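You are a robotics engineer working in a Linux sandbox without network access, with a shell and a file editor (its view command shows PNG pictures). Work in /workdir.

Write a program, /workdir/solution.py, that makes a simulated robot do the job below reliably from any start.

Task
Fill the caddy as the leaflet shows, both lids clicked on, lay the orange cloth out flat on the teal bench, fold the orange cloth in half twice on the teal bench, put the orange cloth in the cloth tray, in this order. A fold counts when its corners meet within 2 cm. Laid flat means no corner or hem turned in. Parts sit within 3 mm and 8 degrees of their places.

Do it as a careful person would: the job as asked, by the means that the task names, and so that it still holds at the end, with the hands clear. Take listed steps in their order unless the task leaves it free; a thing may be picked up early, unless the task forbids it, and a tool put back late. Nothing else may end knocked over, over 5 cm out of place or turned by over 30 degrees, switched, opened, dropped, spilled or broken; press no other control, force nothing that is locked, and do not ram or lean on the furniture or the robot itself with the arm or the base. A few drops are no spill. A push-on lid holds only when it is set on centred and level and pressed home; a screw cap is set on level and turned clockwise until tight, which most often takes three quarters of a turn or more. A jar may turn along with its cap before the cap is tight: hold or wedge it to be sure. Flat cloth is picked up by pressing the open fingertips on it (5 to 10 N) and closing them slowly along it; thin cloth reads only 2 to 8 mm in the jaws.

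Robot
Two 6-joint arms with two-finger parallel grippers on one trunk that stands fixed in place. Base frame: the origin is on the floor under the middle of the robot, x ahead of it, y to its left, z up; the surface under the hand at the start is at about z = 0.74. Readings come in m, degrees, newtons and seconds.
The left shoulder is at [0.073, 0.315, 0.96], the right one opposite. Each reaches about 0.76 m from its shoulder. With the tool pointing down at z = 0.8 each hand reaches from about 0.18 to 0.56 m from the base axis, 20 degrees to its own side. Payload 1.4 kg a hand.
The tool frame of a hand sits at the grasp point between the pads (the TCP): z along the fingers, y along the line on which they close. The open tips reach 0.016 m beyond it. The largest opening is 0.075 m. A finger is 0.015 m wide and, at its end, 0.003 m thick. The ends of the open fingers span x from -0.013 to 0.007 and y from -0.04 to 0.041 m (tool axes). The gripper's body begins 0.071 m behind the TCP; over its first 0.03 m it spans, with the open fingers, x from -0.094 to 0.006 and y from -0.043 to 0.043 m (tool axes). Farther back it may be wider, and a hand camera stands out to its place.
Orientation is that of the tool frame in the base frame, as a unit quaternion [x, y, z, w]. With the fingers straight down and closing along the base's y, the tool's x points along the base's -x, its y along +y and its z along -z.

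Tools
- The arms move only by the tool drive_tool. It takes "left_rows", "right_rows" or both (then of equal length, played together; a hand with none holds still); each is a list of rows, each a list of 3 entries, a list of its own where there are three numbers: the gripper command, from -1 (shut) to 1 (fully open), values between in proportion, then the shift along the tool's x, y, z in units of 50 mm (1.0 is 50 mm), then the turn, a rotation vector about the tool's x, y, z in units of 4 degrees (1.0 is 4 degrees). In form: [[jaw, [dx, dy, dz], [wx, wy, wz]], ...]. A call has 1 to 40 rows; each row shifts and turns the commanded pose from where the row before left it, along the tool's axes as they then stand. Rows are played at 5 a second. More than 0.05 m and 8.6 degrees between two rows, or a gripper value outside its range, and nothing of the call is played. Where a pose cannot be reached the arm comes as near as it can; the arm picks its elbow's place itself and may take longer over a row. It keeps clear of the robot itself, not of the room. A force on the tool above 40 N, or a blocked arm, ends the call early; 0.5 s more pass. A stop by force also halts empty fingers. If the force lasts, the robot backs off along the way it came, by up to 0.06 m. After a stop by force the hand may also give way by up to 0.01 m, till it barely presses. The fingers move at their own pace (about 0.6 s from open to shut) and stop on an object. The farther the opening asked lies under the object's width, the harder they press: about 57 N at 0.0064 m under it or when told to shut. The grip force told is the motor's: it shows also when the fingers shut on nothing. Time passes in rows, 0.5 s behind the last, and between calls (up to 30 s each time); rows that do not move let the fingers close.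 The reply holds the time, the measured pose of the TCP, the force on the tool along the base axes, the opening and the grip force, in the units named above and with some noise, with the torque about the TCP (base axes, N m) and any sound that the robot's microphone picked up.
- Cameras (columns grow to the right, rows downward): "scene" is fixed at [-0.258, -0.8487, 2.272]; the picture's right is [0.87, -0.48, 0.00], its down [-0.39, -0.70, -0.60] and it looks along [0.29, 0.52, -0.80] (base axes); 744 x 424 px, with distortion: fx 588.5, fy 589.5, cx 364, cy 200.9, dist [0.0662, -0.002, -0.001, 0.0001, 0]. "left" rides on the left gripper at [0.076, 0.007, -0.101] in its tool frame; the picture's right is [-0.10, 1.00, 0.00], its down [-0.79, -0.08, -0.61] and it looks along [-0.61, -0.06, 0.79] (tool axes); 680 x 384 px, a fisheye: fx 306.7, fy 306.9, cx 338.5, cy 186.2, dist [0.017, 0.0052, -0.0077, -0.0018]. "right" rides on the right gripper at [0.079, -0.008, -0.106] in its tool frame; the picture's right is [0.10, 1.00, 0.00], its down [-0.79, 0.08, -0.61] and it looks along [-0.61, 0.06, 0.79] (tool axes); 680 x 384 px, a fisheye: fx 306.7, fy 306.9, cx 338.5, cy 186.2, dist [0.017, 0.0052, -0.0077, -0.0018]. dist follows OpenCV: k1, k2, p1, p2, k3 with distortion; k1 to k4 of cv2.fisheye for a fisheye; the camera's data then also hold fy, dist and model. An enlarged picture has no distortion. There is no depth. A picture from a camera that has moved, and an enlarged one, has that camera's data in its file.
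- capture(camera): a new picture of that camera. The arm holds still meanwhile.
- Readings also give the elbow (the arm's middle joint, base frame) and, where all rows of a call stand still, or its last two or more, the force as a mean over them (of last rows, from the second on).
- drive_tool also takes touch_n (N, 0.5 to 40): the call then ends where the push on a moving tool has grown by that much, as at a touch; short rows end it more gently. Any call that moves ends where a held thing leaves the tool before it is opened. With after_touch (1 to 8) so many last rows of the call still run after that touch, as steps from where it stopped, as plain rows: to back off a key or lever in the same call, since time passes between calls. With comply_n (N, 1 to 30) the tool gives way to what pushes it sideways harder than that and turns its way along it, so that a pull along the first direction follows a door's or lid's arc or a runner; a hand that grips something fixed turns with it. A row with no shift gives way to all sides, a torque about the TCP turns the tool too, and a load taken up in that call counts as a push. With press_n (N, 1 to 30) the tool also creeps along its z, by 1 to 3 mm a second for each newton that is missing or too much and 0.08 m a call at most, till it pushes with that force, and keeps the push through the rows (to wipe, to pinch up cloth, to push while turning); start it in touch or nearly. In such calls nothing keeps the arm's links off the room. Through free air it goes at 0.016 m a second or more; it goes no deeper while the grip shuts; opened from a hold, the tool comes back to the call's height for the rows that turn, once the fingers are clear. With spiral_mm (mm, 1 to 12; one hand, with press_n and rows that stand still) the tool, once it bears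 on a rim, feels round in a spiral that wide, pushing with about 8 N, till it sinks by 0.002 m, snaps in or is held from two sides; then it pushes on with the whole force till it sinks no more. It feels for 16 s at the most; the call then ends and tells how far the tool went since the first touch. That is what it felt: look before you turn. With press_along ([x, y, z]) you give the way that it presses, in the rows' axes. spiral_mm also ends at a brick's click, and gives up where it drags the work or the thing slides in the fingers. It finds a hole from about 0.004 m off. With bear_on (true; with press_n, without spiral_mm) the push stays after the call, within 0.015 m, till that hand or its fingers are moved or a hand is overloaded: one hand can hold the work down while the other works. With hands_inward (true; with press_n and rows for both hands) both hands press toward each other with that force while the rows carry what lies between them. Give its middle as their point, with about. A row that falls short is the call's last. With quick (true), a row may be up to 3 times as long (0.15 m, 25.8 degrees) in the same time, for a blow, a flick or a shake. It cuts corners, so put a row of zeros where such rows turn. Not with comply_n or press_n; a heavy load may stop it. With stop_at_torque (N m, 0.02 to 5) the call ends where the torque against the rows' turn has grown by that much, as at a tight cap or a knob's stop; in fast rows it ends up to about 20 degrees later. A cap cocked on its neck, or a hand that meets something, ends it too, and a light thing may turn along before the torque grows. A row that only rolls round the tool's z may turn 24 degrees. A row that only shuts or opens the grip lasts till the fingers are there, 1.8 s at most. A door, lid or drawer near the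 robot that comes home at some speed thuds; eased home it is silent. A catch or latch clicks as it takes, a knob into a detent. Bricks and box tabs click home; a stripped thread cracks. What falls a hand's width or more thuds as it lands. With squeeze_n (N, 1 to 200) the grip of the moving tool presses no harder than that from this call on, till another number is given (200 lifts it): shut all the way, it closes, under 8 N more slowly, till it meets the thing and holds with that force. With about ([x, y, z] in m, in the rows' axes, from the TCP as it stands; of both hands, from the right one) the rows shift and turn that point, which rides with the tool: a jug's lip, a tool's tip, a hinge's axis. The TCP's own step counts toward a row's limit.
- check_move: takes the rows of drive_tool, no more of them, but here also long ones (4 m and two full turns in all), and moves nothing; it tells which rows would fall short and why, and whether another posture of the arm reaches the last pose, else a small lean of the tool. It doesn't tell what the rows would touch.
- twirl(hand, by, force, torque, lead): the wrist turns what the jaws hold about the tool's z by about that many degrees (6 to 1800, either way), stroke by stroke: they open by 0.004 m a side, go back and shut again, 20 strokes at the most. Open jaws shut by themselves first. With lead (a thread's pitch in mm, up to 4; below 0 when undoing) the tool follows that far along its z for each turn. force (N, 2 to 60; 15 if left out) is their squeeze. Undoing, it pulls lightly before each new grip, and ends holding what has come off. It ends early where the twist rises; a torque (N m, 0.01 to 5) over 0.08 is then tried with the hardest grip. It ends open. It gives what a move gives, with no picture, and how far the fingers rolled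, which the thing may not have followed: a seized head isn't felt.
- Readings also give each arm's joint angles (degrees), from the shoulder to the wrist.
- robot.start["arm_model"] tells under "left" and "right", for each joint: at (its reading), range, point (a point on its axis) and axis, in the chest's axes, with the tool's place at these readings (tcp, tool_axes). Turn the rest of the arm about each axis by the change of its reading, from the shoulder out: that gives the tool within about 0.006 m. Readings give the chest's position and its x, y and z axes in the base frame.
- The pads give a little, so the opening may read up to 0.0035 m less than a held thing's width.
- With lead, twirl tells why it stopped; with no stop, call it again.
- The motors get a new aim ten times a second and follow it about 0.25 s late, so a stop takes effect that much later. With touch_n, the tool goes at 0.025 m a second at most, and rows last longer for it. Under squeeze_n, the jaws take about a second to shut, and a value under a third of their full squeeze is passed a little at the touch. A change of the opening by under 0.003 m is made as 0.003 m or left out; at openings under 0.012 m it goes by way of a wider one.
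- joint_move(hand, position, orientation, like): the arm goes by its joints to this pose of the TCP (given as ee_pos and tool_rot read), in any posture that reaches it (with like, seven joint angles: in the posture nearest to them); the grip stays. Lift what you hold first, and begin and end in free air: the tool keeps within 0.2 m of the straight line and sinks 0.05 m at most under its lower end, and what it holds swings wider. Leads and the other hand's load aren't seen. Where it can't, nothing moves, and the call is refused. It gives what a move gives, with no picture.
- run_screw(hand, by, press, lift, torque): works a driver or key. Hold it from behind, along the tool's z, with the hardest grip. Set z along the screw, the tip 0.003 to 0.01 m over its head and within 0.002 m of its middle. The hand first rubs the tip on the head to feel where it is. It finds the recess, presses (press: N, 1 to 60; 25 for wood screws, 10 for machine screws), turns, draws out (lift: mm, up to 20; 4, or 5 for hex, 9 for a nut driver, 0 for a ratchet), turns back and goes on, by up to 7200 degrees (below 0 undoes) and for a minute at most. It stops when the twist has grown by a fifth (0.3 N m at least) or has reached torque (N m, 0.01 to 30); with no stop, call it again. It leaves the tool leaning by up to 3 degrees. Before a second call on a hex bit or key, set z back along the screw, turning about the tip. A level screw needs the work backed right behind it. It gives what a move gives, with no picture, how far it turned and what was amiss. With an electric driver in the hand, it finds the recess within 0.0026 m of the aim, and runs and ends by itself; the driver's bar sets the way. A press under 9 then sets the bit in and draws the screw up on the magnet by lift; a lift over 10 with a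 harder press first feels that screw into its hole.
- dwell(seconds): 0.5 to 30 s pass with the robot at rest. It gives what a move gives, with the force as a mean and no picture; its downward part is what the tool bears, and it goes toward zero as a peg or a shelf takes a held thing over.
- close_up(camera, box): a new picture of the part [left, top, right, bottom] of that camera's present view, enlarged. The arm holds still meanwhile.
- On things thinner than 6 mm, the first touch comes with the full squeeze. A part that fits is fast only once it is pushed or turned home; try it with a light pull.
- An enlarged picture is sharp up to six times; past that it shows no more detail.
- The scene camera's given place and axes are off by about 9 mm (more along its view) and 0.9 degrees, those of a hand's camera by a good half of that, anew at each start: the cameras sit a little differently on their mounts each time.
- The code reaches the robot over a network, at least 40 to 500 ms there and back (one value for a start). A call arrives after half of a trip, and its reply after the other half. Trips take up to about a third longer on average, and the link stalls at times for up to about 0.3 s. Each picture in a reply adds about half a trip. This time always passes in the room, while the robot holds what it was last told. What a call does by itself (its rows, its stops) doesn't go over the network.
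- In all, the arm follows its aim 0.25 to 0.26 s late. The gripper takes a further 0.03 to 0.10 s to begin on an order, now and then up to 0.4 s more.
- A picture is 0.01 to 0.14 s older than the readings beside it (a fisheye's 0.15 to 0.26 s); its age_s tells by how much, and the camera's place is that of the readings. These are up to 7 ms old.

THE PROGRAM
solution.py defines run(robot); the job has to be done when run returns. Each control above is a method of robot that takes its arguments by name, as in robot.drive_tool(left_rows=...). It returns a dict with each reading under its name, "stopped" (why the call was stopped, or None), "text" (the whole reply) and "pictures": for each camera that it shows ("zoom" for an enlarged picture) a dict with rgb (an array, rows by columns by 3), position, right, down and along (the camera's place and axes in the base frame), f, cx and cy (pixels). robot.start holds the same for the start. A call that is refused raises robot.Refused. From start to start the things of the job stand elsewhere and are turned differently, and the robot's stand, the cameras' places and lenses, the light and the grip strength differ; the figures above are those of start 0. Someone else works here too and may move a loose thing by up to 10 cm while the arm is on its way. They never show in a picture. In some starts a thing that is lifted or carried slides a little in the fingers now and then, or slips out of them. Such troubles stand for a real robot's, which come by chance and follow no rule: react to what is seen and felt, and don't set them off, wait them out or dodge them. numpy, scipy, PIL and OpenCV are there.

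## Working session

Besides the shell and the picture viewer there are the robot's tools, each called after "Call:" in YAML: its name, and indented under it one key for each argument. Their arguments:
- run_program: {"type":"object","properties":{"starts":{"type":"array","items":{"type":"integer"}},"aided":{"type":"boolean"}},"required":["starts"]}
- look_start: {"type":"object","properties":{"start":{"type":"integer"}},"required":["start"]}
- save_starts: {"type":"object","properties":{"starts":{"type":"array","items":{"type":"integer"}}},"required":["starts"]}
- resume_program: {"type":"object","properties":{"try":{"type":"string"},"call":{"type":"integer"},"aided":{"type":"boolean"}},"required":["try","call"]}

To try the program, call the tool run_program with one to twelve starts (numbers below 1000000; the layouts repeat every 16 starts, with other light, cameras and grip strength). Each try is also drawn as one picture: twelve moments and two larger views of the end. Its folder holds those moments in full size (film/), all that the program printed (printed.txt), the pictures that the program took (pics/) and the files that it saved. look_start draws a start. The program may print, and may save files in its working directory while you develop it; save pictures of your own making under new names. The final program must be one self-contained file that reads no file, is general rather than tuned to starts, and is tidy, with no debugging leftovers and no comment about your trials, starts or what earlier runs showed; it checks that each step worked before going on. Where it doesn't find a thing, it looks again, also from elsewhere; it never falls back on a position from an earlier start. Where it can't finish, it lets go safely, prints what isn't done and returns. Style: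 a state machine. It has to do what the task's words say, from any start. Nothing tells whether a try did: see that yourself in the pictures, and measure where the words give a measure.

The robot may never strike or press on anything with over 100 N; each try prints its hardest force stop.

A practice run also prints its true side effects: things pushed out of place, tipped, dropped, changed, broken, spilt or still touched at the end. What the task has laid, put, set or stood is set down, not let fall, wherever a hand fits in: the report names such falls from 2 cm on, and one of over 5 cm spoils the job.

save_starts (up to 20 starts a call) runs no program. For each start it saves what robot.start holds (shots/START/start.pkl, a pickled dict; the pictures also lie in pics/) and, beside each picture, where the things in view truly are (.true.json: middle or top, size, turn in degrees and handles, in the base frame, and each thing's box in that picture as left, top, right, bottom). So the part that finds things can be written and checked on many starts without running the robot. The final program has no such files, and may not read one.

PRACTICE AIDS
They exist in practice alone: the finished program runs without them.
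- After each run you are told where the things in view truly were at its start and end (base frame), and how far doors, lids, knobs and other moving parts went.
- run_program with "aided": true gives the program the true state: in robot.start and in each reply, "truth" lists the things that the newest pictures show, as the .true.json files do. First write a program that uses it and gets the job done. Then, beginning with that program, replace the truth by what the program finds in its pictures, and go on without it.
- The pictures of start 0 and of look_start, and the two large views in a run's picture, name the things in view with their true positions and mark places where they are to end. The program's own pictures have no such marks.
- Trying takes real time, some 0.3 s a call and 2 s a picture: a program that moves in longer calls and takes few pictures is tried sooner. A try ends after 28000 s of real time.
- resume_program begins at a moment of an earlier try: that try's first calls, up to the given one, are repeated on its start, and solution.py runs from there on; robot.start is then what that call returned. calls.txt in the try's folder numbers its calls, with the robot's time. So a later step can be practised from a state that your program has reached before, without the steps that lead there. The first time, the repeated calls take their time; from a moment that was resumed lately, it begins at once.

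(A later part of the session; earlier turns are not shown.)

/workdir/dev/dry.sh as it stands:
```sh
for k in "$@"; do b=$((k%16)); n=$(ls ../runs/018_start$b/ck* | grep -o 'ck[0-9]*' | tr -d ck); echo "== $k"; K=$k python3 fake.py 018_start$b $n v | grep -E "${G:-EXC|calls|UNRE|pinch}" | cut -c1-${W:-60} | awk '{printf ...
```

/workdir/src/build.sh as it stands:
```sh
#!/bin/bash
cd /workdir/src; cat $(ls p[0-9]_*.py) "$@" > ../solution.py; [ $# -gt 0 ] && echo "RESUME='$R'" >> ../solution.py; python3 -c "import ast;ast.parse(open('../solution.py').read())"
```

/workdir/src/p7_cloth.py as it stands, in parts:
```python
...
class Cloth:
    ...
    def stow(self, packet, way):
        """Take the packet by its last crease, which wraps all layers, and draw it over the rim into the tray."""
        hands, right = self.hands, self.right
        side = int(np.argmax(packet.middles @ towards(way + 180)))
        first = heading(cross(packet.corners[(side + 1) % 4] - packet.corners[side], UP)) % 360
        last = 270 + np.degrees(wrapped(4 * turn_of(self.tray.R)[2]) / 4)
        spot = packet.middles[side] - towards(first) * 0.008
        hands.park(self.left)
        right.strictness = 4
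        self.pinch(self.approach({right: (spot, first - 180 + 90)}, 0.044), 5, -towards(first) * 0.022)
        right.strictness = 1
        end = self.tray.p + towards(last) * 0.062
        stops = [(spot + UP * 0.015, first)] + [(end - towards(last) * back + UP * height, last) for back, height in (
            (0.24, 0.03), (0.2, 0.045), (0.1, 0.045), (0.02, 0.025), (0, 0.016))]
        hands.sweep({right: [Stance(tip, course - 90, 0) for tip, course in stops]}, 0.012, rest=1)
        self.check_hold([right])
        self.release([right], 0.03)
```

```bash
cd /workdir/src; sed -i 's/(spot, first - 180 + 90)/(spot, first - 270)/; s/Stance(tip, course - 90, 0)/Stance(tip, course - 270, 0)/' p7_cloth.py; R= ./build.sh dbg.py x0.py xc.py x6.py; cd ../dev; for xy in .54,0 .49,.1 .54,.2 .44,.1; do XY=$xy NTH=0 G="EXC|UNR|calls|pinch |drop" W=70 bash dry.sh 4 | tr '|' '\n' | tail -n 7 | tr '\n' '|'; echo; done
```

```text
   pinch 93 l 78/2 w2.0 [-9, 10, -18] r 90/-0 w2.0 [-7, -2, -11] |   drop 95 l -2/48 w2.0 [625, -49, 752] |   pinch 109 l -23/14 w2.0 [-8, 12, -16] held -8/-32 |   drop 112 l -107/16 w2.0 [442, 24, 754] r -96/-28 w2.0 [529, -108, 75 |   pinch 143 r -62/1 w2.0 [9, 1, -17] |   drop 145 r -0/0 w2.0 [435, -462, 756] | |
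   pinch 95 l 90/2 w2.0 [-10, 7, -14] r 90/-1 w2.0 [-6, -3, -13] |   drop 97 l 4/44 w2.0 [624, -19, 752] |   pinch 111 l -29/18 w2.0 [-8, 11, -15] held 22/-20 |   drop 114 l -107/16 w2.0 [442, 54, 754] r -96/-28 w2.0 [529, -77, 754 |   pinch 145 r -62/2 w2.0 [9, 1, -18] |   drop 147 r -0/0 w2.0 [385, -362, 756] | |
   pinch 93 l 90/2 w2.0 [-11, 5, -12] r 90/-1 w2.0 [-5, -4, -17] |   drop 95 l 10/32 w2.0 [623, 70, 752] |   pinch 110 l -35/21 w2.0 [-11, 11, -11] held 4/-20 |   drop 113 l -107/16 w2.0 [442, 144, 754] r -84/-28 w2.0 [529, 12, 754 |   pinch 144 r -63/2 w2.0 [10, -1, -22] |   drop 146 r -0/0 w2.0 [435, -262, 756] | |
   pinch 95 l 90/2 w2.0 [-10, 7, -14] r 90/-1 w2.0 [-6, -3, -13] |   drop 97 l 4/44 w2.0 [624, -19, 752] |   pinch 111 l -29/18 w2.0 [-8, 11, -15] held 22/-20 |   drop 114 l -107/16 w2.0 [442, 54, 754] r -96/-28 w2.0 [529, -77, 754 |   pinch 145 r -62/2 w2.0 [9, 1, -18] |   drop 147 r -0/0 w2.0 [335, -362, 756] | |
```

Call:
run_program:
  starts: [0,4,16,20,32,36,48,52]
  aided: true

```text
start 0: the program ran to its end; ended at 456 s after 201 calls; force stops 0; side effects: none; picture: runs/069_start0/film.png
truly, at the start (base frame, m): blue pump dispenser middle [0.301, 0.291, 0.777], turned 115.0 degrees; white swab tube middle [0.367, 0.352, 0.779], turned 116.0 degrees; yellow cleaner dropper middle [0.385, 0.423, 0.785], turned -160.0 degrees; red dust blower middle [0.371, 0.285, 0.79], turned 88.0 degrees; steel dispenser lid middle [0.235, 0.328, 0.747], turned -95.0 degrees; green tube lid middle [0.36, 0.19, 0.747], turned -172.0 degrees; orange cloth middle [0.378, -0.047, 0.756], its own corners [[0.403, -0.012, 0.741], [0.451, -0.062, 0.741], [0.28, -0.117, 0.741], [0.263, 0.033, 0.743]], 31% lying open;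 teal bench top [0.49, 0.1, 0.74], turned -90.0 degrees; cloth tray top [0.385, -0.3, 0.744], turned -90.0 degrees; cleaning caddy middle [0.485, 0.36, 0.753], turned -90.0 degrees; cloth tray middle [0.385, -0.3, 0.752], turned -90.0 degrees
truly, at the end (base frame, m): blue pump dispenser middle [0.301, 0.291, 0.777], turned 115.0 degrees; white swab tube middle [0.367, 0.352, 0.779], turned 116.0 degrees; yellow cleaner dropper middle [0.385, 0.423, 0.785], turned -160.0 degrees; red dust blower middle [0.371, 0.285, 0.79], turned 88.0 degrees; steel dispenser lid middle [0.235, 0.328, 0.747], turned -95.0 degrees; green tube lid middle [0.365, 0.198, 0.747], turned -145.0 degrees; orange cloth middle [0.386, -0.298, 0.749], its own corners [[0.319, -0.232, 0.745], [0.323, -0.217, 0.752], [0.343, -0.19, 0.745], [0.308, -0.246, 0.746]], 28% lying open; teal bench top [0.49, 0.1, 0.74], turned -90.0 degrees; cloth tray top [0.385, -0.3, 0.744], turned -90.0 degrees; cloth tray middle [0.385, -0.3, 0.752], turned -90.0 degrees; cleaning caddy middle [0.485, 0.36, 0.753], turned -90.0 degrees; leaflet middle [0.657, 0.419, 0.873], turned -84.0 degrees

start 4: the program ran to its end; ended at 330 s after 159 calls; force stops 0; side effects: none; picture: runs/069_start4/film.png
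truly, at the start (base frame, m): blue pump dispenser middle [0.353, 0.221, 0.777], turned -99.0 degrees; white swab tube middle [0.337, 0.405, 0.779], turned -62.0 degrees; yellow cleaner dropper middle [0.336, 0.497, 0.785], turned -129.0 degrees; red dust blower middle [0.235, 0.38, 0.79], turned -4.0 degrees; steel dispenser lid middle [0.251, 0.295, 0.747], turned -146.0 degrees; green tube lid middle [0.488, 0.452, 0.747], turned 153.0 degrees; orange cloth middle [0.409, -0.073, 0.757], its own corners [[0.433, -0.067, 0.741], [0.447, -0.13, 0.74], [0.293, -0.056, 0.741], [0.367, 0.072, 0.742]], 31% lying open; teal bench top [0.49, 0.05, 0.74], turned -90.0 degrees; cloth tray top [0.385, -0.35, 0.744], turned -90.0 degrees; cleaning caddy middle [0.485, 0.31, 0.753], turned -90.0 degrees; cloth tray middle [0.385, -0.35, 0.752], turned -90.0 degrees; leaflet middle [0.649, 0.372, 0.873], turned -93.0 degrees
truly, at the end (base frame, m): blue pump dispenser middle [0.353, 0.221, 0.777], turned -99.0 degrees; white swab tube middle [0.337, 0.405, 0.779], turned -62.0 degrees; yellow cleaner dropper middle [0.336, 0.497, 0.785], turned -129.0 degrees; red dust blower middle [0.235, 0.38, 0.79], turned -4.0 degrees; steel dispenser lid middle [0.251, 0.295, 0.747], turned -146.0 degrees; orange cloth middle [0.446, -0.042, 0.742], its own corners [[0.59, 0.126, 0.741], [0.612, -0.188, 0.741], [0.305, -0.147, 0.741], [0.276, 0.099, 0.741]], 93% lying open; teal bench top [0.49, 0.05, 0.74], turned -90.0 degrees; cloth tray top [0.385, -0.35, 0.744], turned -90.0 degrees; cloth tray middle [0.385, -0.35, 0.752], turned -90.0 degrees; cleaning caddy middle [0.485, 0.31, 0.753], turned -90.0 degrees
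EXC Trouble('the left hand finds no room at [0.574 0.105 0.741]')

start 16: the program ran to its end; ended at 293 s after 140 calls; force stops 0; side effects: wiping cloth is still touched; picture: runs/069_start16/film.png
truly, at the start (base frame, m): blue pump dispenser middle [0.301, 0.291, 0.777], turned 115.0 degrees; white swab tube middle [0.367, 0.352, 0.779], turned 116.0 degrees; yellow cleaner dropper middle [0.385, 0.423, 0.785], turned -160.0 degrees; red dust blower middle [0.371, 0.285, 0.79], turned 88.0 degrees; steel dispenser lid middle [0.235, 0.328, 0.747], turned -95.0 degrees; green tube lid middle [0.36, 0.19, 0.747], turned -172.0 degrees; orange cloth middle [0.378, -0.047, 0.756], its own corners [[0.403, -0.012, 0.741], [0.451, -0.062, 0.741], [0.28, -0.117, 0.741], [0.263, 0.033, 0.743]], 31% lying open; teal bench top [0.49, 0.1, 0.74], turned -90.0 degrees; cloth tray top [0.385, -0.3, 0.744], turned -90.0 degrees; cleaning caddy middle [0.485, 0.36, 0.753], turned -90.0 degrees; leaflet middle [0.657, 0.419, 0.873], turned -84.0 degrees; cloth tray middle [0.385, -0.3, 0.752], turned -90.0 degrees
truly, at the end (base frame, m): blue pump dispenser middle [0.301, 0.291, 0.777], turned 115.0 degrees; white swab tube middle [0.367, 0.352, 0.779], turned 116.0 degrees; yellow cleaner dropper middle [0.385, 0.423, 0.785], turned -160.0 degrees; red dust blower middle [0.371, 0.285, 0.79], turned 88.0 degrees; steel dispenser lid middle [0.235, 0.328, 0.747], turned -95.0 degrees; green tube lid middle [0.363, 0.196, 0.747], turned -157.0 degrees; orange cloth middle [0.448, -0.057, 0.755], its own corners [[0.524, 0.055, 0.744], [0.354, -0.079, 0.742], [0.423, 0.022, 0.788], [0.482, 0.065, 0.742]], 31% lying open; teal bench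 top [0.49, 0.1, 0.74], turned -90.0 degrees; cloth tray top [0.385, -0.3, 0.744], turned -90.0 degrees; cloth tray middle [0.385, -0.3, 0.752], turned -90.0 degrees; cleaning caddy middle [0.485, 0.36, 0.753], turned -90.0 degrees
EXC Trouble("the cloth's corner is not where it should be")

start 20: the program ran to its end; ended at 306 s after 159 calls; force stops 0; side effects: none; picture: runs/069_start20/film.png
truly, at the start (base frame, m): blue pump dispenser middle [0.353, 0.221, 0.777], turned -99.0 degrees; white swab tube middle [0.337, 0.405, 0.779], turned -62.0 degrees; yellow cleaner dropper middle [0.336, 0.497, 0.785], turned -129.0 degrees; red dust blower middle [0.235, 0.38, 0.79], turned -4.0 degrees; steel dispenser lid middle [0.251, 0.295, 0.747], turned -146.0 degrees; green tube lid middle [0.488, 0.452, 0.747], turned 153.0 degrees; orange cloth middle [0.409, -0.073, 0.757], its own corners [[0.433, -0.067, 0.741], [0.447, -0.13, 0.74], [0.293, -0.056, 0.741], [0.367, 0.072, 0.742]], 31% lying open; teal bench top [0.49, 0.05, 0.74], turned -90.0 degrees; cloth tray top [0.385, -0.35, 0.744], turned -90.0 degrees; cleaning caddy middle [0.485, 0.31, 0.753], turned -90.0 degrees; leaflet middle [0.649, 0.372, 0.873], turned -93.0 degrees; cloth tray middle [0.385, -0.35, 0.752], turned -90.0 degrees
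truly, at the end (base frame, m): blue pump dispenser middle [0.353, 0.221, 0.777], turned -99.0 degrees; white swab tube middle [0.337, 0.405, 0.779], turned -62.0 degrees; yellow cleaner dropper middle [0.336, 0.497, 0.785], turned -129.0 degrees; red dust blower middle [0.235, 0.38, 0.79], turned -4.0 degrees; steel dispenser lid middle [0.251, 0.295, 0.747], turned -146.0 degrees; green tube lid middle [0.488, 0.452, 0.747], turned 153.0 degrees; orange cloth middle [0.457, -0.031, 0.742], its own corners [[0.591, 0.147, 0.741], [0.629, -0.167, 0.741], [0.332, -0.112, 0.741], [0.276, 0.097, 0.741]], 91% lying open; teal bench top [0.49, 0.05, 0.74], turned -90.0 degrees; cloth tray top [0.385, -0.35, 0.744], turned -90.0 degrees; cloth tray middle [0.385, -0.35, 0.752], turned -90.0 degrees; cleaning caddy middle [0.485, 0.31, 0.753], turned -90.0 degrees
EXC Trouble('the left hand finds no room at [0.575 0.124 0.741]')

start 32: the program ran to its end; ended at 159 s after 73 calls; force stops 1, the hardest at 40 N; side effects: wiping cloth is still touched; picture: runs/069_start32/film.png
truly, at the start (base frame, m): blue pump dispenser middle [0.301, 0.291, 0.777], turned 115.0 degrees; white swab tube middle [0.367, 0.352, 0.779], turned 116.0 degrees; yellow cleaner dropper middle [0.385, 0.423, 0.785], turned -160.0 degrees; red dust blower middle [0.371, 0.285, 0.79], turned 88.0 degrees; steel dispenser lid middle [0.235, 0.328, 0.747], turned -95.0 degrees; green tube lid middle [0.36, 0.19, 0.747], turned -172.0 degrees; orange cloth middle [0.378, -0.047, 0.756], its own corners [[0.403, -0.012, 0.741], [0.451, -0.062, 0.741], [0.28, -0.117, 0.741], [0.263, 0.033, 0.743]], 31% lying open; teal bench top [0.49, 0.1, 0.74], turned -90.0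 degrees; cloth tray top [0.385, -0.3, 0.744], turned -90.0 degrees; cleaning caddy middle [0.485, 0.36, 0.753], turned -90.0 degrees; cloth tray middle [0.385, -0.3, 0.752], turned -90.0 degrees; leaflet middle [0.657, 0.419, 0.873], turned -84.0 degrees
truly, at the end (base frame, m): blue pump dispenser middle [0.301, 0.291, 0.777], turned 115.0 degrees; white swab tube middle [0.367, 0.352, 0.779], turned 116.0 degrees; yellow cleaner dropper middle [0.385, 0.423, 0.785], turned -160.0 degrees; red dust blower middle [0.371, 0.285, 0.79], turned 88.0 degrees; steel dispenser lid middle [0.235, 0.328, 0.747], turned -95.0 degrees; green tube lid middle [0.36, 0.19, 0.747], turned -172.0 degrees; orange cloth middle [0.422, -0.016, 0.745], its own corners [[0.602, 0.107, 0.74], [0.566, -0.136, 0.741], [0.262, -0.144, 0.742], [0.287, 0.146, 0.743]], 86% lying open; teal bench top [0.49, 0.1, 0.74], turned -90.0 degrees; cloth tray top [0.385, -0.3, 0.744], turned -90.0 degrees; cloth tray middle [0.385, -0.3, 0.752], turned -90.0 degrees; cleaning caddy middle [0.485, 0.36, 0.753], turned -90.0 degrees; leaflet middle [0.657, 0.419, 0.873], turned -84.0 degrees
EXC Trouble('a move was stopped: stopped in row 24 (right hand): the force on the tool passed its limit at 40 N (the readings are from after the stop); th

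start 36: the program ran to its end; ended at 286 s after 157 calls; force stops 0; side effects: none; picture: runs/069_start36/film.png
truly, at the start (base frame, m): blue pump dispenser middle [0.353, 0.221, 0.777], turned -99.0 degrees; white swab tube middle [0.337, 0.405, 0.779], turned -62.0 degrees; yellow cleaner dropper middle [0.336, 0.497, 0.785], turned -129.0 degrees; red dust blower middle [0.235, 0.38, 0.79], turned -4.0 degrees; steel dispenser lid middle [0.251, 0.295, 0.747], turned -146.0 degrees; green tube lid middle [0.488, 0.452, 0.747], turned 153.0 degrees; orange cloth middle [0.409, -0.073, 0.757], its own corners [[0.433, -0.067, 0.741], [0.447, -0.13, 0.74], [0.293, -0.056, 0.741], [0.367, 0.072, 0.742]], 31% lying open; teal bench top [0.49, 0.05, 0.74], turned -90.0 degrees; cloth tray top [0.385, -0.35, 0.744], turned -90.0 degrees; cleaning caddy middle [0.485, 0.31, 0.753], turned -90.0 degrees; cloth tray middle [0.385, -0.35, 0.752], turned -90.0 degrees; leaflet middle [0.649, 0.372, 0.873], turned -93.0 degrees
truly, at the end (base frame, m): blue pump dispenser middle [0.353, 0.221, 0.777], turned -99.0 degrees; white swab tube middle [0.337, 0.405, 0.779], turned -62.0 degrees; yellow cleaner dropper middle [0.336, 0.497, 0.785], turned -129.0 degrees; red dust blower middle [0.235, 0.38, 0.79], turned -4.0 degrees; steel dispenser lid middle [0.251, 0.295, 0.747], turned -146.0 degrees; green tube lid middle [0.488, 0.452, 0.747], turned 153.0 degrees; orange cloth middle [0.45, -0.048, 0.742], its own corners [[0.602, 0.116, 0.741], [0.609, -0.197, 0.741], [0.302, -0.153, 0.741], [0.284, 0.098, 0.741]], 93% lying open; teal bench top [0.49, 0.05, 0.74], turned -90.0 degrees; cloth tray top [0.385, -0.35, 0.744], turned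 -90.0 degrees; cloth tray middle [0.385, -0.35, 0.752], turned -90.0 degrees; cleaning caddy middle [0.485, 0.31, 0.753], turned -90.0 degrees
EXC Trouble('the left hand finds no room at [0.582 0.095 0.741]')

start 48: the program ran to its end; ended at 540 s after 209 calls; force stops 0; side effects: none; picture: runs/069_start48/film.png
truly, at the start (base frame, m): blue pump dispenser middle [0.301, 0.291, 0.777], turned 115.0 degrees; white swab tube middle [0.367, 0.352, 0.779], turned 116.0 degrees; yellow cleaner dropper middle [0.385, 0.423, 0.785], turned -160.0 degrees; red dust blower middle [0.371, 0.285, 0.79], turned 88.0 degrees; steel dispenser lid middle [0.235, 0.328, 0.747], turned -95.0 degrees; green tube lid middle [0.36, 0.19, 0.747], turned -172.0 degrees; orange cloth middle [0.378, -0.047, 0.756], its own corners [[0.403, -0.012, 0.741], [0.451, -0.062, 0.741], [0.28, -0.117, 0.741], [0.263, 0.033, 0.743]], 31% lying open; teal bench top [0.49, 0.1, 0.74], turned -90.0 degrees; cloth tray top [0.385, -0.3, 0.744], turned -90.0 degrees; cleaning caddy middle [0.485, 0.36, 0.753], turned -90.0 degrees; cloth tray middle [0.385, -0.3, 0.752], turned -90.0 degrees; leaflet middle [0.657, 0.419, 0.873], turned -84.0 degrees
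truly, at the end (base frame, m): blue pump dispenser middle [0.301, 0.291, 0.777], turned 115.0 degrees; white swab tube middle [0.367, 0.352, 0.779], turned 116.0 degrees; yellow cleaner dropper middle [0.385, 0.423, 0.785], turned -160.0 degrees; red dust blower middle [0.371, 0.285, 0.79], turned 88.0 degrees; steel dispenser lid middle [0.235, 0.328, 0.747], turned -95.0 degrees; green tube lid middle [0.359, 0.206, 0.747], turned 178.0 degrees; orange cloth middle [0.387, -0.295, 0.751], its own corners [[0.333, -0.204, 0.745], [0.309, -0.326, 0.764], [0.319, -0.209, 0.767], [0.318, -0.212, 0.747]], 25% lying open; teal bench top [0.49, 0.1, 0.74], turned -90.0 degrees; cloth tray top [0.385, -0.3, 0.744], turned -90.0 degrees; cloth tray middle [0.385, -0.3, 0.752], turned -90.0 degrees; cleaning caddy middle [0.485, 0.36, 0.753], turned -90.0 degrees; leaflet middle [0.657, 0.419, 0.873], turned -84.0 degrees

start 52: the program ran to its end; ended at 290 s after 160 calls; force stops 0; side effects: none; picture: runs/069_start52/film.png
truly, at the start (base frame, m): blue pump dispenser middle [0.353, 0.221, 0.777], turned -99.0 degrees; white swab tube middle [0.337, 0.405, 0.779], turned -62.0 degrees; yellow cleaner dropper middle [0.336, 0.497, 0.785], turned -129.0 degrees; red dust blower middle [0.235, 0.38, 0.79], turned -4.0 degrees; steel dispenser lid middle [0.251, 0.295, 0.747], turned -146.0 degrees; green tube lid middle [0.488, 0.452, 0.747], turned 153.0 degrees; orange cloth middle [0.409, -0.073, 0.757], its own corners [[0.433, -0.067, 0.741], [0.447, -0.13, 0.74], [0.293, -0.056, 0.741], [0.367, 0.072, 0.742]], 31% lying open; teal bench top [0.49, 0.05, 0.74], turned -90.0 degrees; cloth tray top [0.385, -0.35, 0.744], turned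 -90.0 degrees; cleaning caddy middle [0.485, 0.31, 0.753], turned -90.0 degrees; leaflet middle [0.649, 0.372, 0.873], turned -93.0 degrees; cloth tray middle [0.385, -0.35, 0.752], turned -90.0 degrees
truly, at the end (base frame, m): blue pump dispenser middle [0.353, 0.221, 0.777], turned -99.0 degrees; white swab tube middle [0.337, 0.405, 0.779], turned -62.0 degrees; yellow cleaner dropper middle [0.336, 0.497, 0.785], turned -129.0 degrees; red dust blower middle [0.235, 0.38, 0.79], turned -4.0 degrees; steel dispenser lid middle [0.251, 0.295, 0.747], turned -146.0 degrees; green tube lid middle [0.488, 0.452, 0.747], turned 153.0 degrees; orange cloth middle [0.455, -0.031, 0.742], its own corners [[0.596, 0.14, 0.741], [0.621, -0.173, 0.741], [0.316, -0.132, 0.741], [0.28, 0.103, 0.741]], 92% lying open; teal bench top [0.49, 0.05, 0.74], turned -90.0 degrees; cloth tray top [0.385, -0.35, 0.744], turned -90.0 degrees; cloth tray middle [0.385, -0.35, 0.752], turned -90.0 degrees; cleaning caddy middle [0.485, 0.31, 0.753], turned -90.0 degrees
EXC Trouble('the left hand finds no room at [0.579 0.118 0.741]')
```

```bash
cd /workdir/runs; for s in 0 48 16; do echo == $s; cut -c1-190 069_start$s/say.txt; done
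```

```text
== 0
checkpoint 30  t=64
r0 36 open 0.31 top 57 A0.31 U0.704 len [149, 212, 114, 215] span [115, 118, 130, 103] gaps [69]
  pinch 45 l -56/28 w2.0 [8, 4, 1] r 22/-0 w3.1 [-3, 3, -1]
  drop 53 l -67/3 w2.0 [267, 119, 764] r 16/-4 w3.1 [259, -116, 765]
r1 62 open 0.76 top 36 A0.80 U0.261 len [309, 273, 228, 307] span [196, 194, 163, 197] gaps [237]
r2 78 open 0.89 top 33 A0.92 U0.095 len [305, 292, 276, 287] span [210, 213, 200, 212] gaps [258]
r3 92 open 0.98 top 14 A1.00 U0.071 len [301, 304, 311, 309] span [222, 206, 214, 214] gaps [304]
r4 108 open 0.98 top 11 A1.01 U0.031 len [300, 306, 310, 309] span [219, 217, 215, 217] gaps [305]
r5 124 open 0.99 top 8 A1.01 U0.036 len [299, 304, 311, 310] span [217, 216, 216, 216] gaps [304]
checkpoint 124 flat t=0
  pinch 132 l 91/0 w2.4 [2, 1, 0] r 91/0 w1.9 [0, 2, -2]
  drop 134 l -2/44 w2.2 [615, -27, 752]
fold1 141 open 0.48 top 30 A0.53 U0.492 len [158, 312, 160, 307] span [168, 180, 178, 173] gaps [12, 14]
checkpoint 141 strip t=0
  corner 145 off [-5, -17, 0] true [[1, 6, 7], [-9, 5, 11]]
  pinch 151 l -20/28 w3.1 [-3, 0, -1] held 100/45
  corner 155 off [24, -19, 0] true [[-2, 9, 1], [-20, 16, 2]]
  drop 156 l -103/36 w2.0 [504, 20, 754] r -91/-33 w1.9 [554, -69, 757]
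free 164 [[2, 9, 1], [-36, 5, 4], [-28, 0, 30], [-11, 21, 2]]
wiped 175 [[2, 9, 1], [32, 7, 7], [47, -12, 1], [-10, 21, 2]]
fold2 182 open 0.27 top 30 A0.27 U0.741 len [165, 155, 142, 194] span [112, 113, 87, 103] gaps [50, 66]
checkpoint 182 packet t=0
  pinch 192 r -62/-0 w8.8 [7, 4, 0]
  drop 194 r -0/-0 w8.2 [387, -363, 755]
tray 201 open 0.28 top 31 A0.27 U0.740 len [194, 152, 141, 161] span [108, 114, 105, 109] gaps [48, 66]
checkpoint 201  t=0
== 48
checkpoint 30  t=72
r0 36 open 0.31 top 57 A0.31 U0.698 len [163, 217, 108, 214] span [117, 119, 129, 104] gaps [69]
  pinch 49 l -56/24 w1.6 [4, 2, 0] r 20/0 w1.9 [-1, 8, -1]
  drop 58 l -68/2 w1.6 [266, 135, 766] r 14/-3 w1.9 [265, -123, 764]
r1 67 open 0.81 top 31 A0.84 U0.204 len [313, 265, 250, 308] span [213, 181, 181, 199] gaps [231]
r2 84 open 0.88 top 21 A0.90 U0.210 len [304, 274, 281, 309] span [208, 206, 171, 217] gaps [260]
r3 98 open 0.97 top 14 A0.99 U0.071 len [313, 292, 295, 314] span [222, 209, 209, 214] gaps [292]
r4 115 open 0.96 top 14 A0.99 U0.076 len [299, 295, 309, 311] span [216, 209, 202, 219] gaps [290]
r5 131 open 0.98 top 13 A1.01 U0.042 len [305, 300, 309, 313] span [220, 214, 215, 215] gaps [305]
checkpoint 131 flat t=0
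  pinch 140 l 87/-0 w2.2 [1, 0, 0] r 88/0 w2.2 [-1, 0, -3]
  drop 142 l -2/44 w2.2 [616, -24, 758]
fold1 149 open 0.48 top 28 A0.53 U0.501 len [158, 316, 161, 306] span [167, 180, 180, 174] gaps [12, 13]
checkpoint 149 strip t=0
  corner 153 off [-18, -19, 0] true [[-3, -2, 1], [7, 7, 1]]
  pinch 161 l -21/28 w1.6 [0, -2, 2] held 112/41
  corner 166 off [27, -13, 0] true [[2, 0, 1], [-29, 8, 2]]
  drop 167 l -98/36 w1.6 [503, 29, 753] r -93/-32 w2.2 [559, -66, 756]
free 174 [[1, -1, 1], [-113, -1, 16], [-36, 9, 9], [-18, 15, 2]]
wiped 185 [[1, -2, 1], [-106, 3, 14], [16, -1, 11], [-11, 15, 3]]
fold2 192 open 0.25 top 53 A0.24 U0.768 len [151, 129, 155, 177] span [96, 105, 103, 109] gaps [108, 121]
checkpoint 192 packet t=0
  pinch 200 r -58/-0 w3.0 [9, 3, -1]
  drop 202 r 0/-0 w2.7 [387, -360, 754]
tray 209 open 0.25 top 39 A0.25 U0.763 len [171, 150, 127, 163] span [117, 98, 99, 109] gaps [117, 126]
checkpoint 209  t=0
== 16
checkpoint 42  t=75
r0 48 open 0.31 top 57 A0.30 U0.708 len [135, 217, 120, 208] span [114, 117, 128, 102] gaps [69]
  pinch 57 l -54/29 w1.8 [10, 6, 2] r 28/-1 w4.5 [-6, 6, -2]
  drop 66 l -68/3 w1.8 [269, 128, 764] r 13/-4 w1.9 [262, -127, 764]
r1 75 open 0.86 top 31 A0.87 U0.188 len [294, 254, 288, 312] span [217, 187, 199, 201] gaps [234]
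r2 91 open 0.98 top 8 A0.99 U0.064 len [302, 303, 306, 308] span [220, 206, 212, 216] gaps [304]
r3 105 open 1.00 top 9 A1.01 U0.049 len [310, 306, 300, 310] span [220, 214, 210, 215] gaps [308]
checkpoint 105 flat t=0
  pinch 116 l 86/-0 w1.8 [2, 0, 1] r 86/-0 w1.8 [1, 0, -2]
  drop 118 l -2/43 w1.8 [615, -21, 747]
fold1 125 open 0.48 top 31 A0.52 U0.507 len [160, 315, 155, 309] span [170, 177, 188, 172] gaps [9, 23]
checkpoint 125 strip t=0
  corner 129 off [-13, -19, 0] true [[-3, 2, 1], [14, 14, 3]]
  pinch 134 l -18/25 w1.9 [5, 1, 0] held 106/45
EXC Trouble("the cloth's corner is not where it should be") [('work', 1525), ('fold_twice', 1359), ('_s', 1501), ('spot_corner', 1218)]
```

```bash
cd /workdir/runs; for s in 4 20 32; do echo == $s; cut -c1-170 069_start$s/say.txt | grep -v drop; done; cat ../dev/fv.py
```

```text
== 4
checkpoint 30  t=65
r0 36 open 0.31 top 66 A0.30 U0.707 len [191, 221, 94, 191] span [119, 130, 120, 97] gaps [65]
  pinch 45 l -34/0 w4.0 [-5, -5, -1] r 44/23 w2.7 [-2, -2, -3]
r1 60 open 0.81 top 28 A0.83 U0.266 len [230, 279, 299, 314] span [194, 198, 210, 204] gaps [204]
r2 77 open 0.90 top 20 A0.92 U0.137 len [263, 301, 300, 305] span [203, 201, 213, 210] gaps [232]
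r3 93 open 0.92 top 21 A0.93 U0.214 len [249, 306, 316, 310] span [204, 189, 221, 209] gaps [219]
r4 110 open 0.92 top 20 A0.95 U0.132 len [268, 308, 309, 305] span [208, 200, 221, 209] gaps [233]
r5 126 open 0.92 top 20 A0.93 U0.239 len [245, 314, 322, 310] span [206, 188, 222, 209] gaps [218]
r6 143 open 0.93 top 19 A0.96 U0.134 len [268, 309, 310, 308] span [207, 201, 220, 211] gaps [244]
r7 159 open 0.93 top 18 A0.95 U0.173 len [259, 308, 313, 311] span [207, 200, 223, 209] gaps [248]
EXC Trouble('the left hand finds no room at [0.574 0.105 0.741]') [('work', 1520), ('flatten', 1514), ('spread', 1292), ('approach', 1229), ('stances', 960)]
== 20
checkpoint 30  t=61
r0 36 open 0.31 top 66 A0.30 U0.706 len [193, 218, 90, 200] span [120, 131, 119, 98] gaps [65]
  pinch 46 l -34/-0 w1.8 [-7, -8, 0] r 43/24 w2.4 [5, -6, -1]
r1 61 open 0.79 top 27 A0.82 U0.242 len [235, 282, 285, 310] span [193, 202, 203, 199] gaps [202]
r2 77 open 0.86 top 17 A0.88 U0.157 len [258, 298, 281, 306] span [200, 201, 202, 209] gaps [217]
r3 93 open 0.89 top 16 A0.92 U0.154 len [261, 308, 292, 308] span [203, 195, 213, 207] gaps [225]
r4 110 open 0.90 top 16 A0.93 U0.130 len [269, 309, 287, 307] span [206, 207, 213, 207] gaps [233]
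r5 126 open 0.91 top 20 A0.92 U0.188 len [252, 311, 303, 310] span [206, 191, 220, 208] gaps [220]
r6 143 open 0.91 top 18 A0.94 U0.174 len [258, 312, 301, 308] span [207, 205, 222, 209] gaps [234]
r7 159 open 0.91 top 20 A0.93 U0.232 len [243, 317, 316, 310] span [206, 185, 224, 209] gaps [216]
EXC Trouble('the left hand finds no room at [0.575 0.124 0.741]') [('work', 1520), ('flatten', 1514), ('spread', 1292), ('approach', 1229), ('stances', 960)]
== 32
checkpoint 30  t=62
r0 36 open 0.31 top 57 A0.31 U0.703 len [171, 219, 102, 211] span [117, 120, 128, 105] gaps [69]
  pinch 47 l -56/28 w1.8 [7, 4, 3] r 20/-1 w7.7 [-5, 9, -1]
r1 65 open 0.72 top 41 A0.73 U0.323 len [312, 250, 211, 284] span [205, 183, 167, 177] gaps [221]
EXC Trouble('a move was stopped: stopped in row 24 (right hand): the force on the tool passed its limit at 40 N (the readings are from after the stop); the commanded pose
from show import *
import sys,os
W=int(sys.argv[2]); ims=[]; tags=sys.argv[3].split(',')
for run in map(int,sys.argv[1].split(',')):
  for d in sorted(glob.glob('/workdir/runs/%03d_start*'%run),key=lambda s:int(s.split('start')[1])):
    s=d.split('start')[1]
    if len(sys.argv)>4 and s not in sys.argv[4].split(','): continue
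    LOG,calls,P=load(run,s)
    for e in LOG:
        if e[0]=='see' and any(e[2].startswith(t) for t in tags):
            n=e[1]; c=(e[4].min(0)+e[4].max(0))/2; h=.19 if np.ptp(e[4],axis=0).max()>.24 else .13; pl=Plan(c-h,c+h,2*h/W); ps=[P[k] for k in range(n-4,n+1) if k in P and P[k].tool.p[2]>.88]
            vs=[p.read(p.rgb,pl.pixels(p,.742)) for p in ps]; w=[p.read(p.clear,pl.pixels(p,.742))>.99 for p in ps]; im=vs[0]
            for i,v in zip(vs[1:],w[1:]): im=np.where(v[...,None],i,im)
            im=np.uint8(im)[...,::-1].copy()
            for i,q in enumerate(e[5]): u=pl.index(q); cv2.circle(im,(int(u[1]),int(u[0])),3,[(255,0,0),(0,255,0),(0,0,0),(255,255,255)][i],1)
            im=im[::-1,::-1][:W,:W].copy(); cv2.putText(im,f'{s} {e[2]} {n}',(3,12),0,.42,(0,255,255),1); ims.append(im)
k=int(os.environ.get("N",1400//W)); ims+=[ims[0]*0]*(-len(ims)%k); cv2.imwrite('/workdir/v/a.png',np.vstack([np.hstack(ims[i:i+k]) for i in range(0,len(ims),k)]))
```

```bash
cd /workdir/dev; N=5 python3 fv.py 69 280 r1,r7,r5,fold1,fold2 0,4,16,20,48
```

```text
(no output)
```

View /workdir/v/a.png

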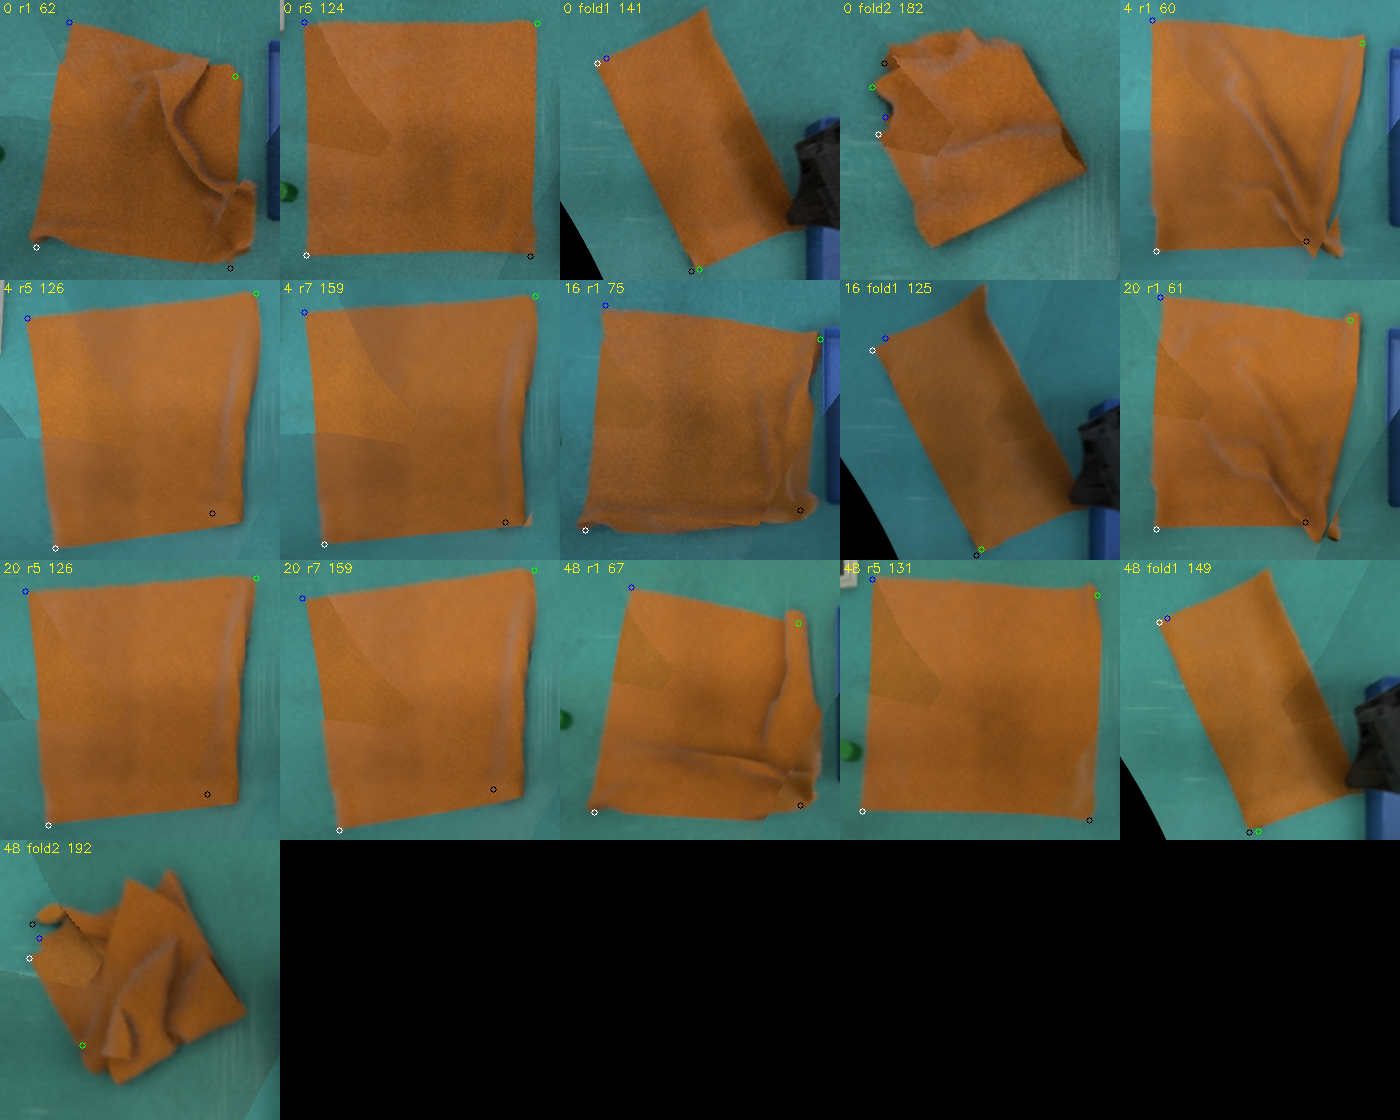

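```bash
cd /workdir/src; cat p2_picture.py
```

```text
# ------------------------------------------------------------------ pictures

HUES = {"red": (-12, 14), "orange": (17, 39), "yellow": (42, 68), "green": (100, 150),
        "teal": (155, 194), "blue": (200, 235)}
Outline = namedtuple("Outline", "points tangents inward")
Edges = namedtuple("Edges", "points misses slopes tried")


class Picture:
    """A picture with its lens and the pose of its camera."""

    def __init__(self, data):
        self.rgb = data["rgb"]
        self.pose = Pose(np.array(data["position"], float),
                         squared_up(np.array([data["right"], data["down"], data["along"]]).T))
        self.focal = np.array([data["f"], data.get("fy", data["f"])])
        self.centre = np.array([data["cx"], data["cy"]])
        self.fisheye = data.get("model") == "fisheye"
        self.dist = np.array(data.get("dist", np.zeros(4)), float)
        self.size = np.array(self.rgb.shape[1::-1])
        self.zoom = self.focal[0] / 307
        smooth = cv2.GaussianBlur(self.rgb.astype(np.float32) / 255, (0, 0), 0.7)
        self.hue, self.saturation, self.value = cv2.split(cv2.cvtColor(smooth, cv2.COLOR_RGB2HSV))
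        light = (self.rgb.astype(np.float32) / 255) ** 2.2
        self.light = cv2.GaussianBlur(light, (0, 0), 0.7) * (100 / np.percentile(light[::4, ::4, 1], 70))
        self.clear = np.zeros(self.rgb.shape[:2], np.uint8)
        self.clear[2:-2, 2:-2] = 1
        if self.fisheye:
            rows, columns = np.indices(self.clear.shape)
            self.clear[np.hypot(columns - self.centre[0], rows - self.centre[1]) > 1.06 * self.focal[0]] = 0

    def _bend(self, square):
        k = self.dist
        square = np.minimum(square, 2.1)
        return 1 + square * (k[0] + square * (k[1] + square * (k[2] + square * k[3])))

    def project(self, points):
        local = to_local(self.pose, points)
        flat, depth = local[..., :2], local[..., 2:]
        if self.fisheye:
            off = norm(flat)[..., None] + 1e-12
            angle = np.arctan2(off, depth)
            return flat / off * angle * self._bend(angle ** 2) * self.focal + self.centre
        return flat / np.maximum(depth, 1e-3) * self.focal + self.centre

    def rays(self, pixels):
        flat = (np.asarray(pixels, float) - self.centre) / self.focal
        if not self.fisheye:
            return unit(np.concatenate([flat, np.ones_like(flat[..., :1])], -1)) @ self.pose.R.T
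        angle = off = norm(flat)[..., None] + 1e-12
        for _ in range(5):
            angle = off / self._bend(angle ** 2)
        return np.concatenate([flat / off * np.sin(angle), np.cos(angle)], -1) @ self.pose.R.T

    def on_plane(self, pixels, z):
        rays = self.rays(pixels)
        return self.pose.p + rays * (z - self.pose.p[2]) / np.minimum(rays[..., 2:], -1e-3)

    def colour(self, name):
        """The mask of one colour."""
        if name == "dark":
            return (self.value < 0.42) & (self.saturation < 0.33)
        if name == "pale":
            return (self.value > 0.4) & (self.saturation < 0.25)
        low, high = HUES[name]
        floor = {"teal": 0.28, "orange": 0.55, "yellow": 0.5, "red": 0.45}.get(name, 0.38)
        return ((self.hue - low) % 360 < high - low) & (self.saturation > floor) & (self.value > 0.12)

    def mix(self, *weights):
        """A weighted sum of the channels, in linear light scaled to the picture's middle brightness."""
        return self.light @ np.float32(weights)

    @staticmethod
    def read(image, pixels, outside=0.0):
        """An image's values at an array of pixels."""
        pixels = np.asarray(pixels, np.float32)
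        grid = pixels if pixels.ndim == 3 else pixels.reshape(-1, 1, 2)
        values = cv2.remap(image.astype(np.float32), grid, None, cv2.INTER_LINEAR,
                           borderMode=cv2.BORDER_CONSTANT, borderValue=[outside] * 3)
        return values.reshape(pixels.shape[:-1] + image.shape[2:])

    def shape(self, points):
        """The mask of the convex body that these points span."""
        mask = np.zeros_like(self.clear)
        points = points[to_local(self.pose, points)[:, 2] > (-0.02 if self.fisheye else 0.005)]
        if len(points) > 2:
            pixels = np.rint(self.project(points).clip(-20000, 20000)).astype(np.int32)
            cv2.fillConvexPoly(mask, cv2.convexHull(pixels), 1)
        return mask

    def hide(self, points):
        self.clear[self.shape(points) > 0] = 0

    def edges(self, image, outline, reach, floor):
        """Find where an image rises on the way out across an outline; any change counts in a colour image."""
        points, tangents, inward = outline
        at = self.project(points)
        along = unit(self.project(points + tangents * 1e-4) - at)
        out = along[:, ::-1] * [1, -1]
        out *= -np.sign(((self.project(points + inward * 1e-4) - at) * out).sum(1))[:, None]
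        seen = np.all([self.read(self.clear, at + out * side) > 0.99 for side in (-2, 2)], 0) if len(at) else []
        if not np.any(seen):
            return Edges(np.zeros((0, 3)), np.zeros(0), np.zeros((0, 3)), 0)
        points, at, along, out = points[seen], at[seen], along[seen], out[seen]
        steps = np.arange(-reach - 3, reach + 3.01, 0.5)
        lines = at[:, None] + out[:, None] * steps[:, None]
        profile = sum(self.read(image, lines + along[:, None] * side) for side in (-1.5, 0, 1.5)) / 3
        rise = gaussian_filter1d(profile, 1.4, axis=1, order=1) * 2
        rise = (norm(rise) if rise.ndim == 3 else rise) * (self.read(self.clear, lines) > 0.99)
        peaks = (rise >= np.roll(rise, 1, 1)) & (rise >= np.roll(rise, -1, 1)) & (np.abs(steps) <= reach)
        best = (rise * peaks * np.exp(-0.5 * (steps / reach) ** 2)).argmax(1).clip(1, len(steps) - 2)
        rows = np.arange(len(at))
        before, peak, after = (rise[rows, best + k] for k in (-1, 0, 1))
        found = peaks[rows, best] & (peak > floor) & (before != 0) & (after != 0)
        offset = steps[best] + 0.25 * (before - after) / np.minimum(before - 2 * peak + after, -1e-9)
        slopes = np.stack([((self.project(points + axis * 1e-5) - at) * out).sum(1) for axis in np.eye(3)], 1) / 1e-5
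        return Edges(points[found], -offset[found], slopes[found], len(at))


def joined(outlines):
    return Outline(*map(np.vstack, zip(*outlines)))


def placed(pose, outline):
    return Outline(to_world(pose, outline.points), outline.tangents @ pose.R.T, outline.inward @ pose.R.T)


def segment(a, b, inward, spacing, spare=0.002):
    length = norm(b - a)
    parts = np.linspace(spare, length - spare, max(int(length / spacing), 2))[:, None] / length
    return Outline(a + (b - a) * parts, np.tile(unit(b - a), (len(parts), 1)), np.tile(inward, (len(parts), 1)))


def circle(centre, radius, count=32):
    angles = np.arange(count) * 2 * np.pi / count
    out = np.column_stack([np.cos(angles), np.sin(angles), np.zeros(count)])
    return Outline(centre + radius * out, np.cross(UP, out), -out)


def block(low, high, count=2):
    """A lattice of points that fills a box."""
    return np.array(list(itertools.product(*np.linspace(low, high, count).T)))


def finger_points(opening, margin=0.0):
    """Points on each of the two fingers, in tool axes: slices of nine from the tip to the root."""
    slices = ((TIP + margin, -0.007, 0.003), (-0.012, -0.026, 0.008), (-0.03, -0.039, 0.015), (-0.05, -0.06, 0.024),
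              (-0.071, -0.094, 0.026))
    points = np.vstack([np.unique(block([back - margin, -margin, z], [0.006 + margin, thick + margin, z], 3), axis=0)
                        for z, back, thick in slices]) + [0, opening / 2, 0]
    return points, points * [1, -1, 1]


def hand_points(opening):
    """Points on the fingers, and points on the gripper's body and camera, in tool axes."""
    fingers = np.vstack([np.vstack([points, (points[:-9] + points[9:]) / 2]) for points in finger_points(opening)])
    body = block([-0.094, -0.055, -0.13], [0.006, 0.055, -0.071], 5)
    shell = (np.abs(body - body.mean(0)) > np.ptp(body, axis=0) * 0.49).any(1)
    return fingers, np.vstack([body[shell], block([0.05, -0.025, -0.135], [0.098, 0.025, -0.097], 3)])


def robust_step(misses, slopes, offset, information, scale, noise):
    """The change of parameters that best cancels the misses, given a prior; and the information after it."""
    step = np.zeros(len(offset))
    for widen in (4, 2, 1, 1, 1):
        weights = 1 / (1 + ((misses + slopes @ step) / (scale * widen)) ** 2) ** 2 / noise ** 2
        total = slopes.T @ (weights[:, None] * slopes) + information
        step = -np.linalg.solve(total, slopes.T @ (weights * misses) + information @ offset)
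    return step, total


class Plan:
    """A grid over the bench, on which pictures are seen from above."""

    def __init__(self, low, high, cell):
        self.low, self.cell = np.array(low), cell
        self.xy = np.stack(np.meshgrid(*(np.arange(a, b, cell) for a, b in zip(low, high)), indexing="ij"), -1)

    def pixels(self, picture, z):
        return picture.project(np.dstack([self.xy, np.full(self.xy.shape[:2], z)]))

    def view(self, picture, image, z):
        return picture.read(image * picture.clear, self.pixels(picture, z))

    def index(self, points):
        return (np.asarray(points)[..., :2] - self.low) / self.cell

    def place(self, index):
        return self.low + np.asarray(index) * self.cell
```

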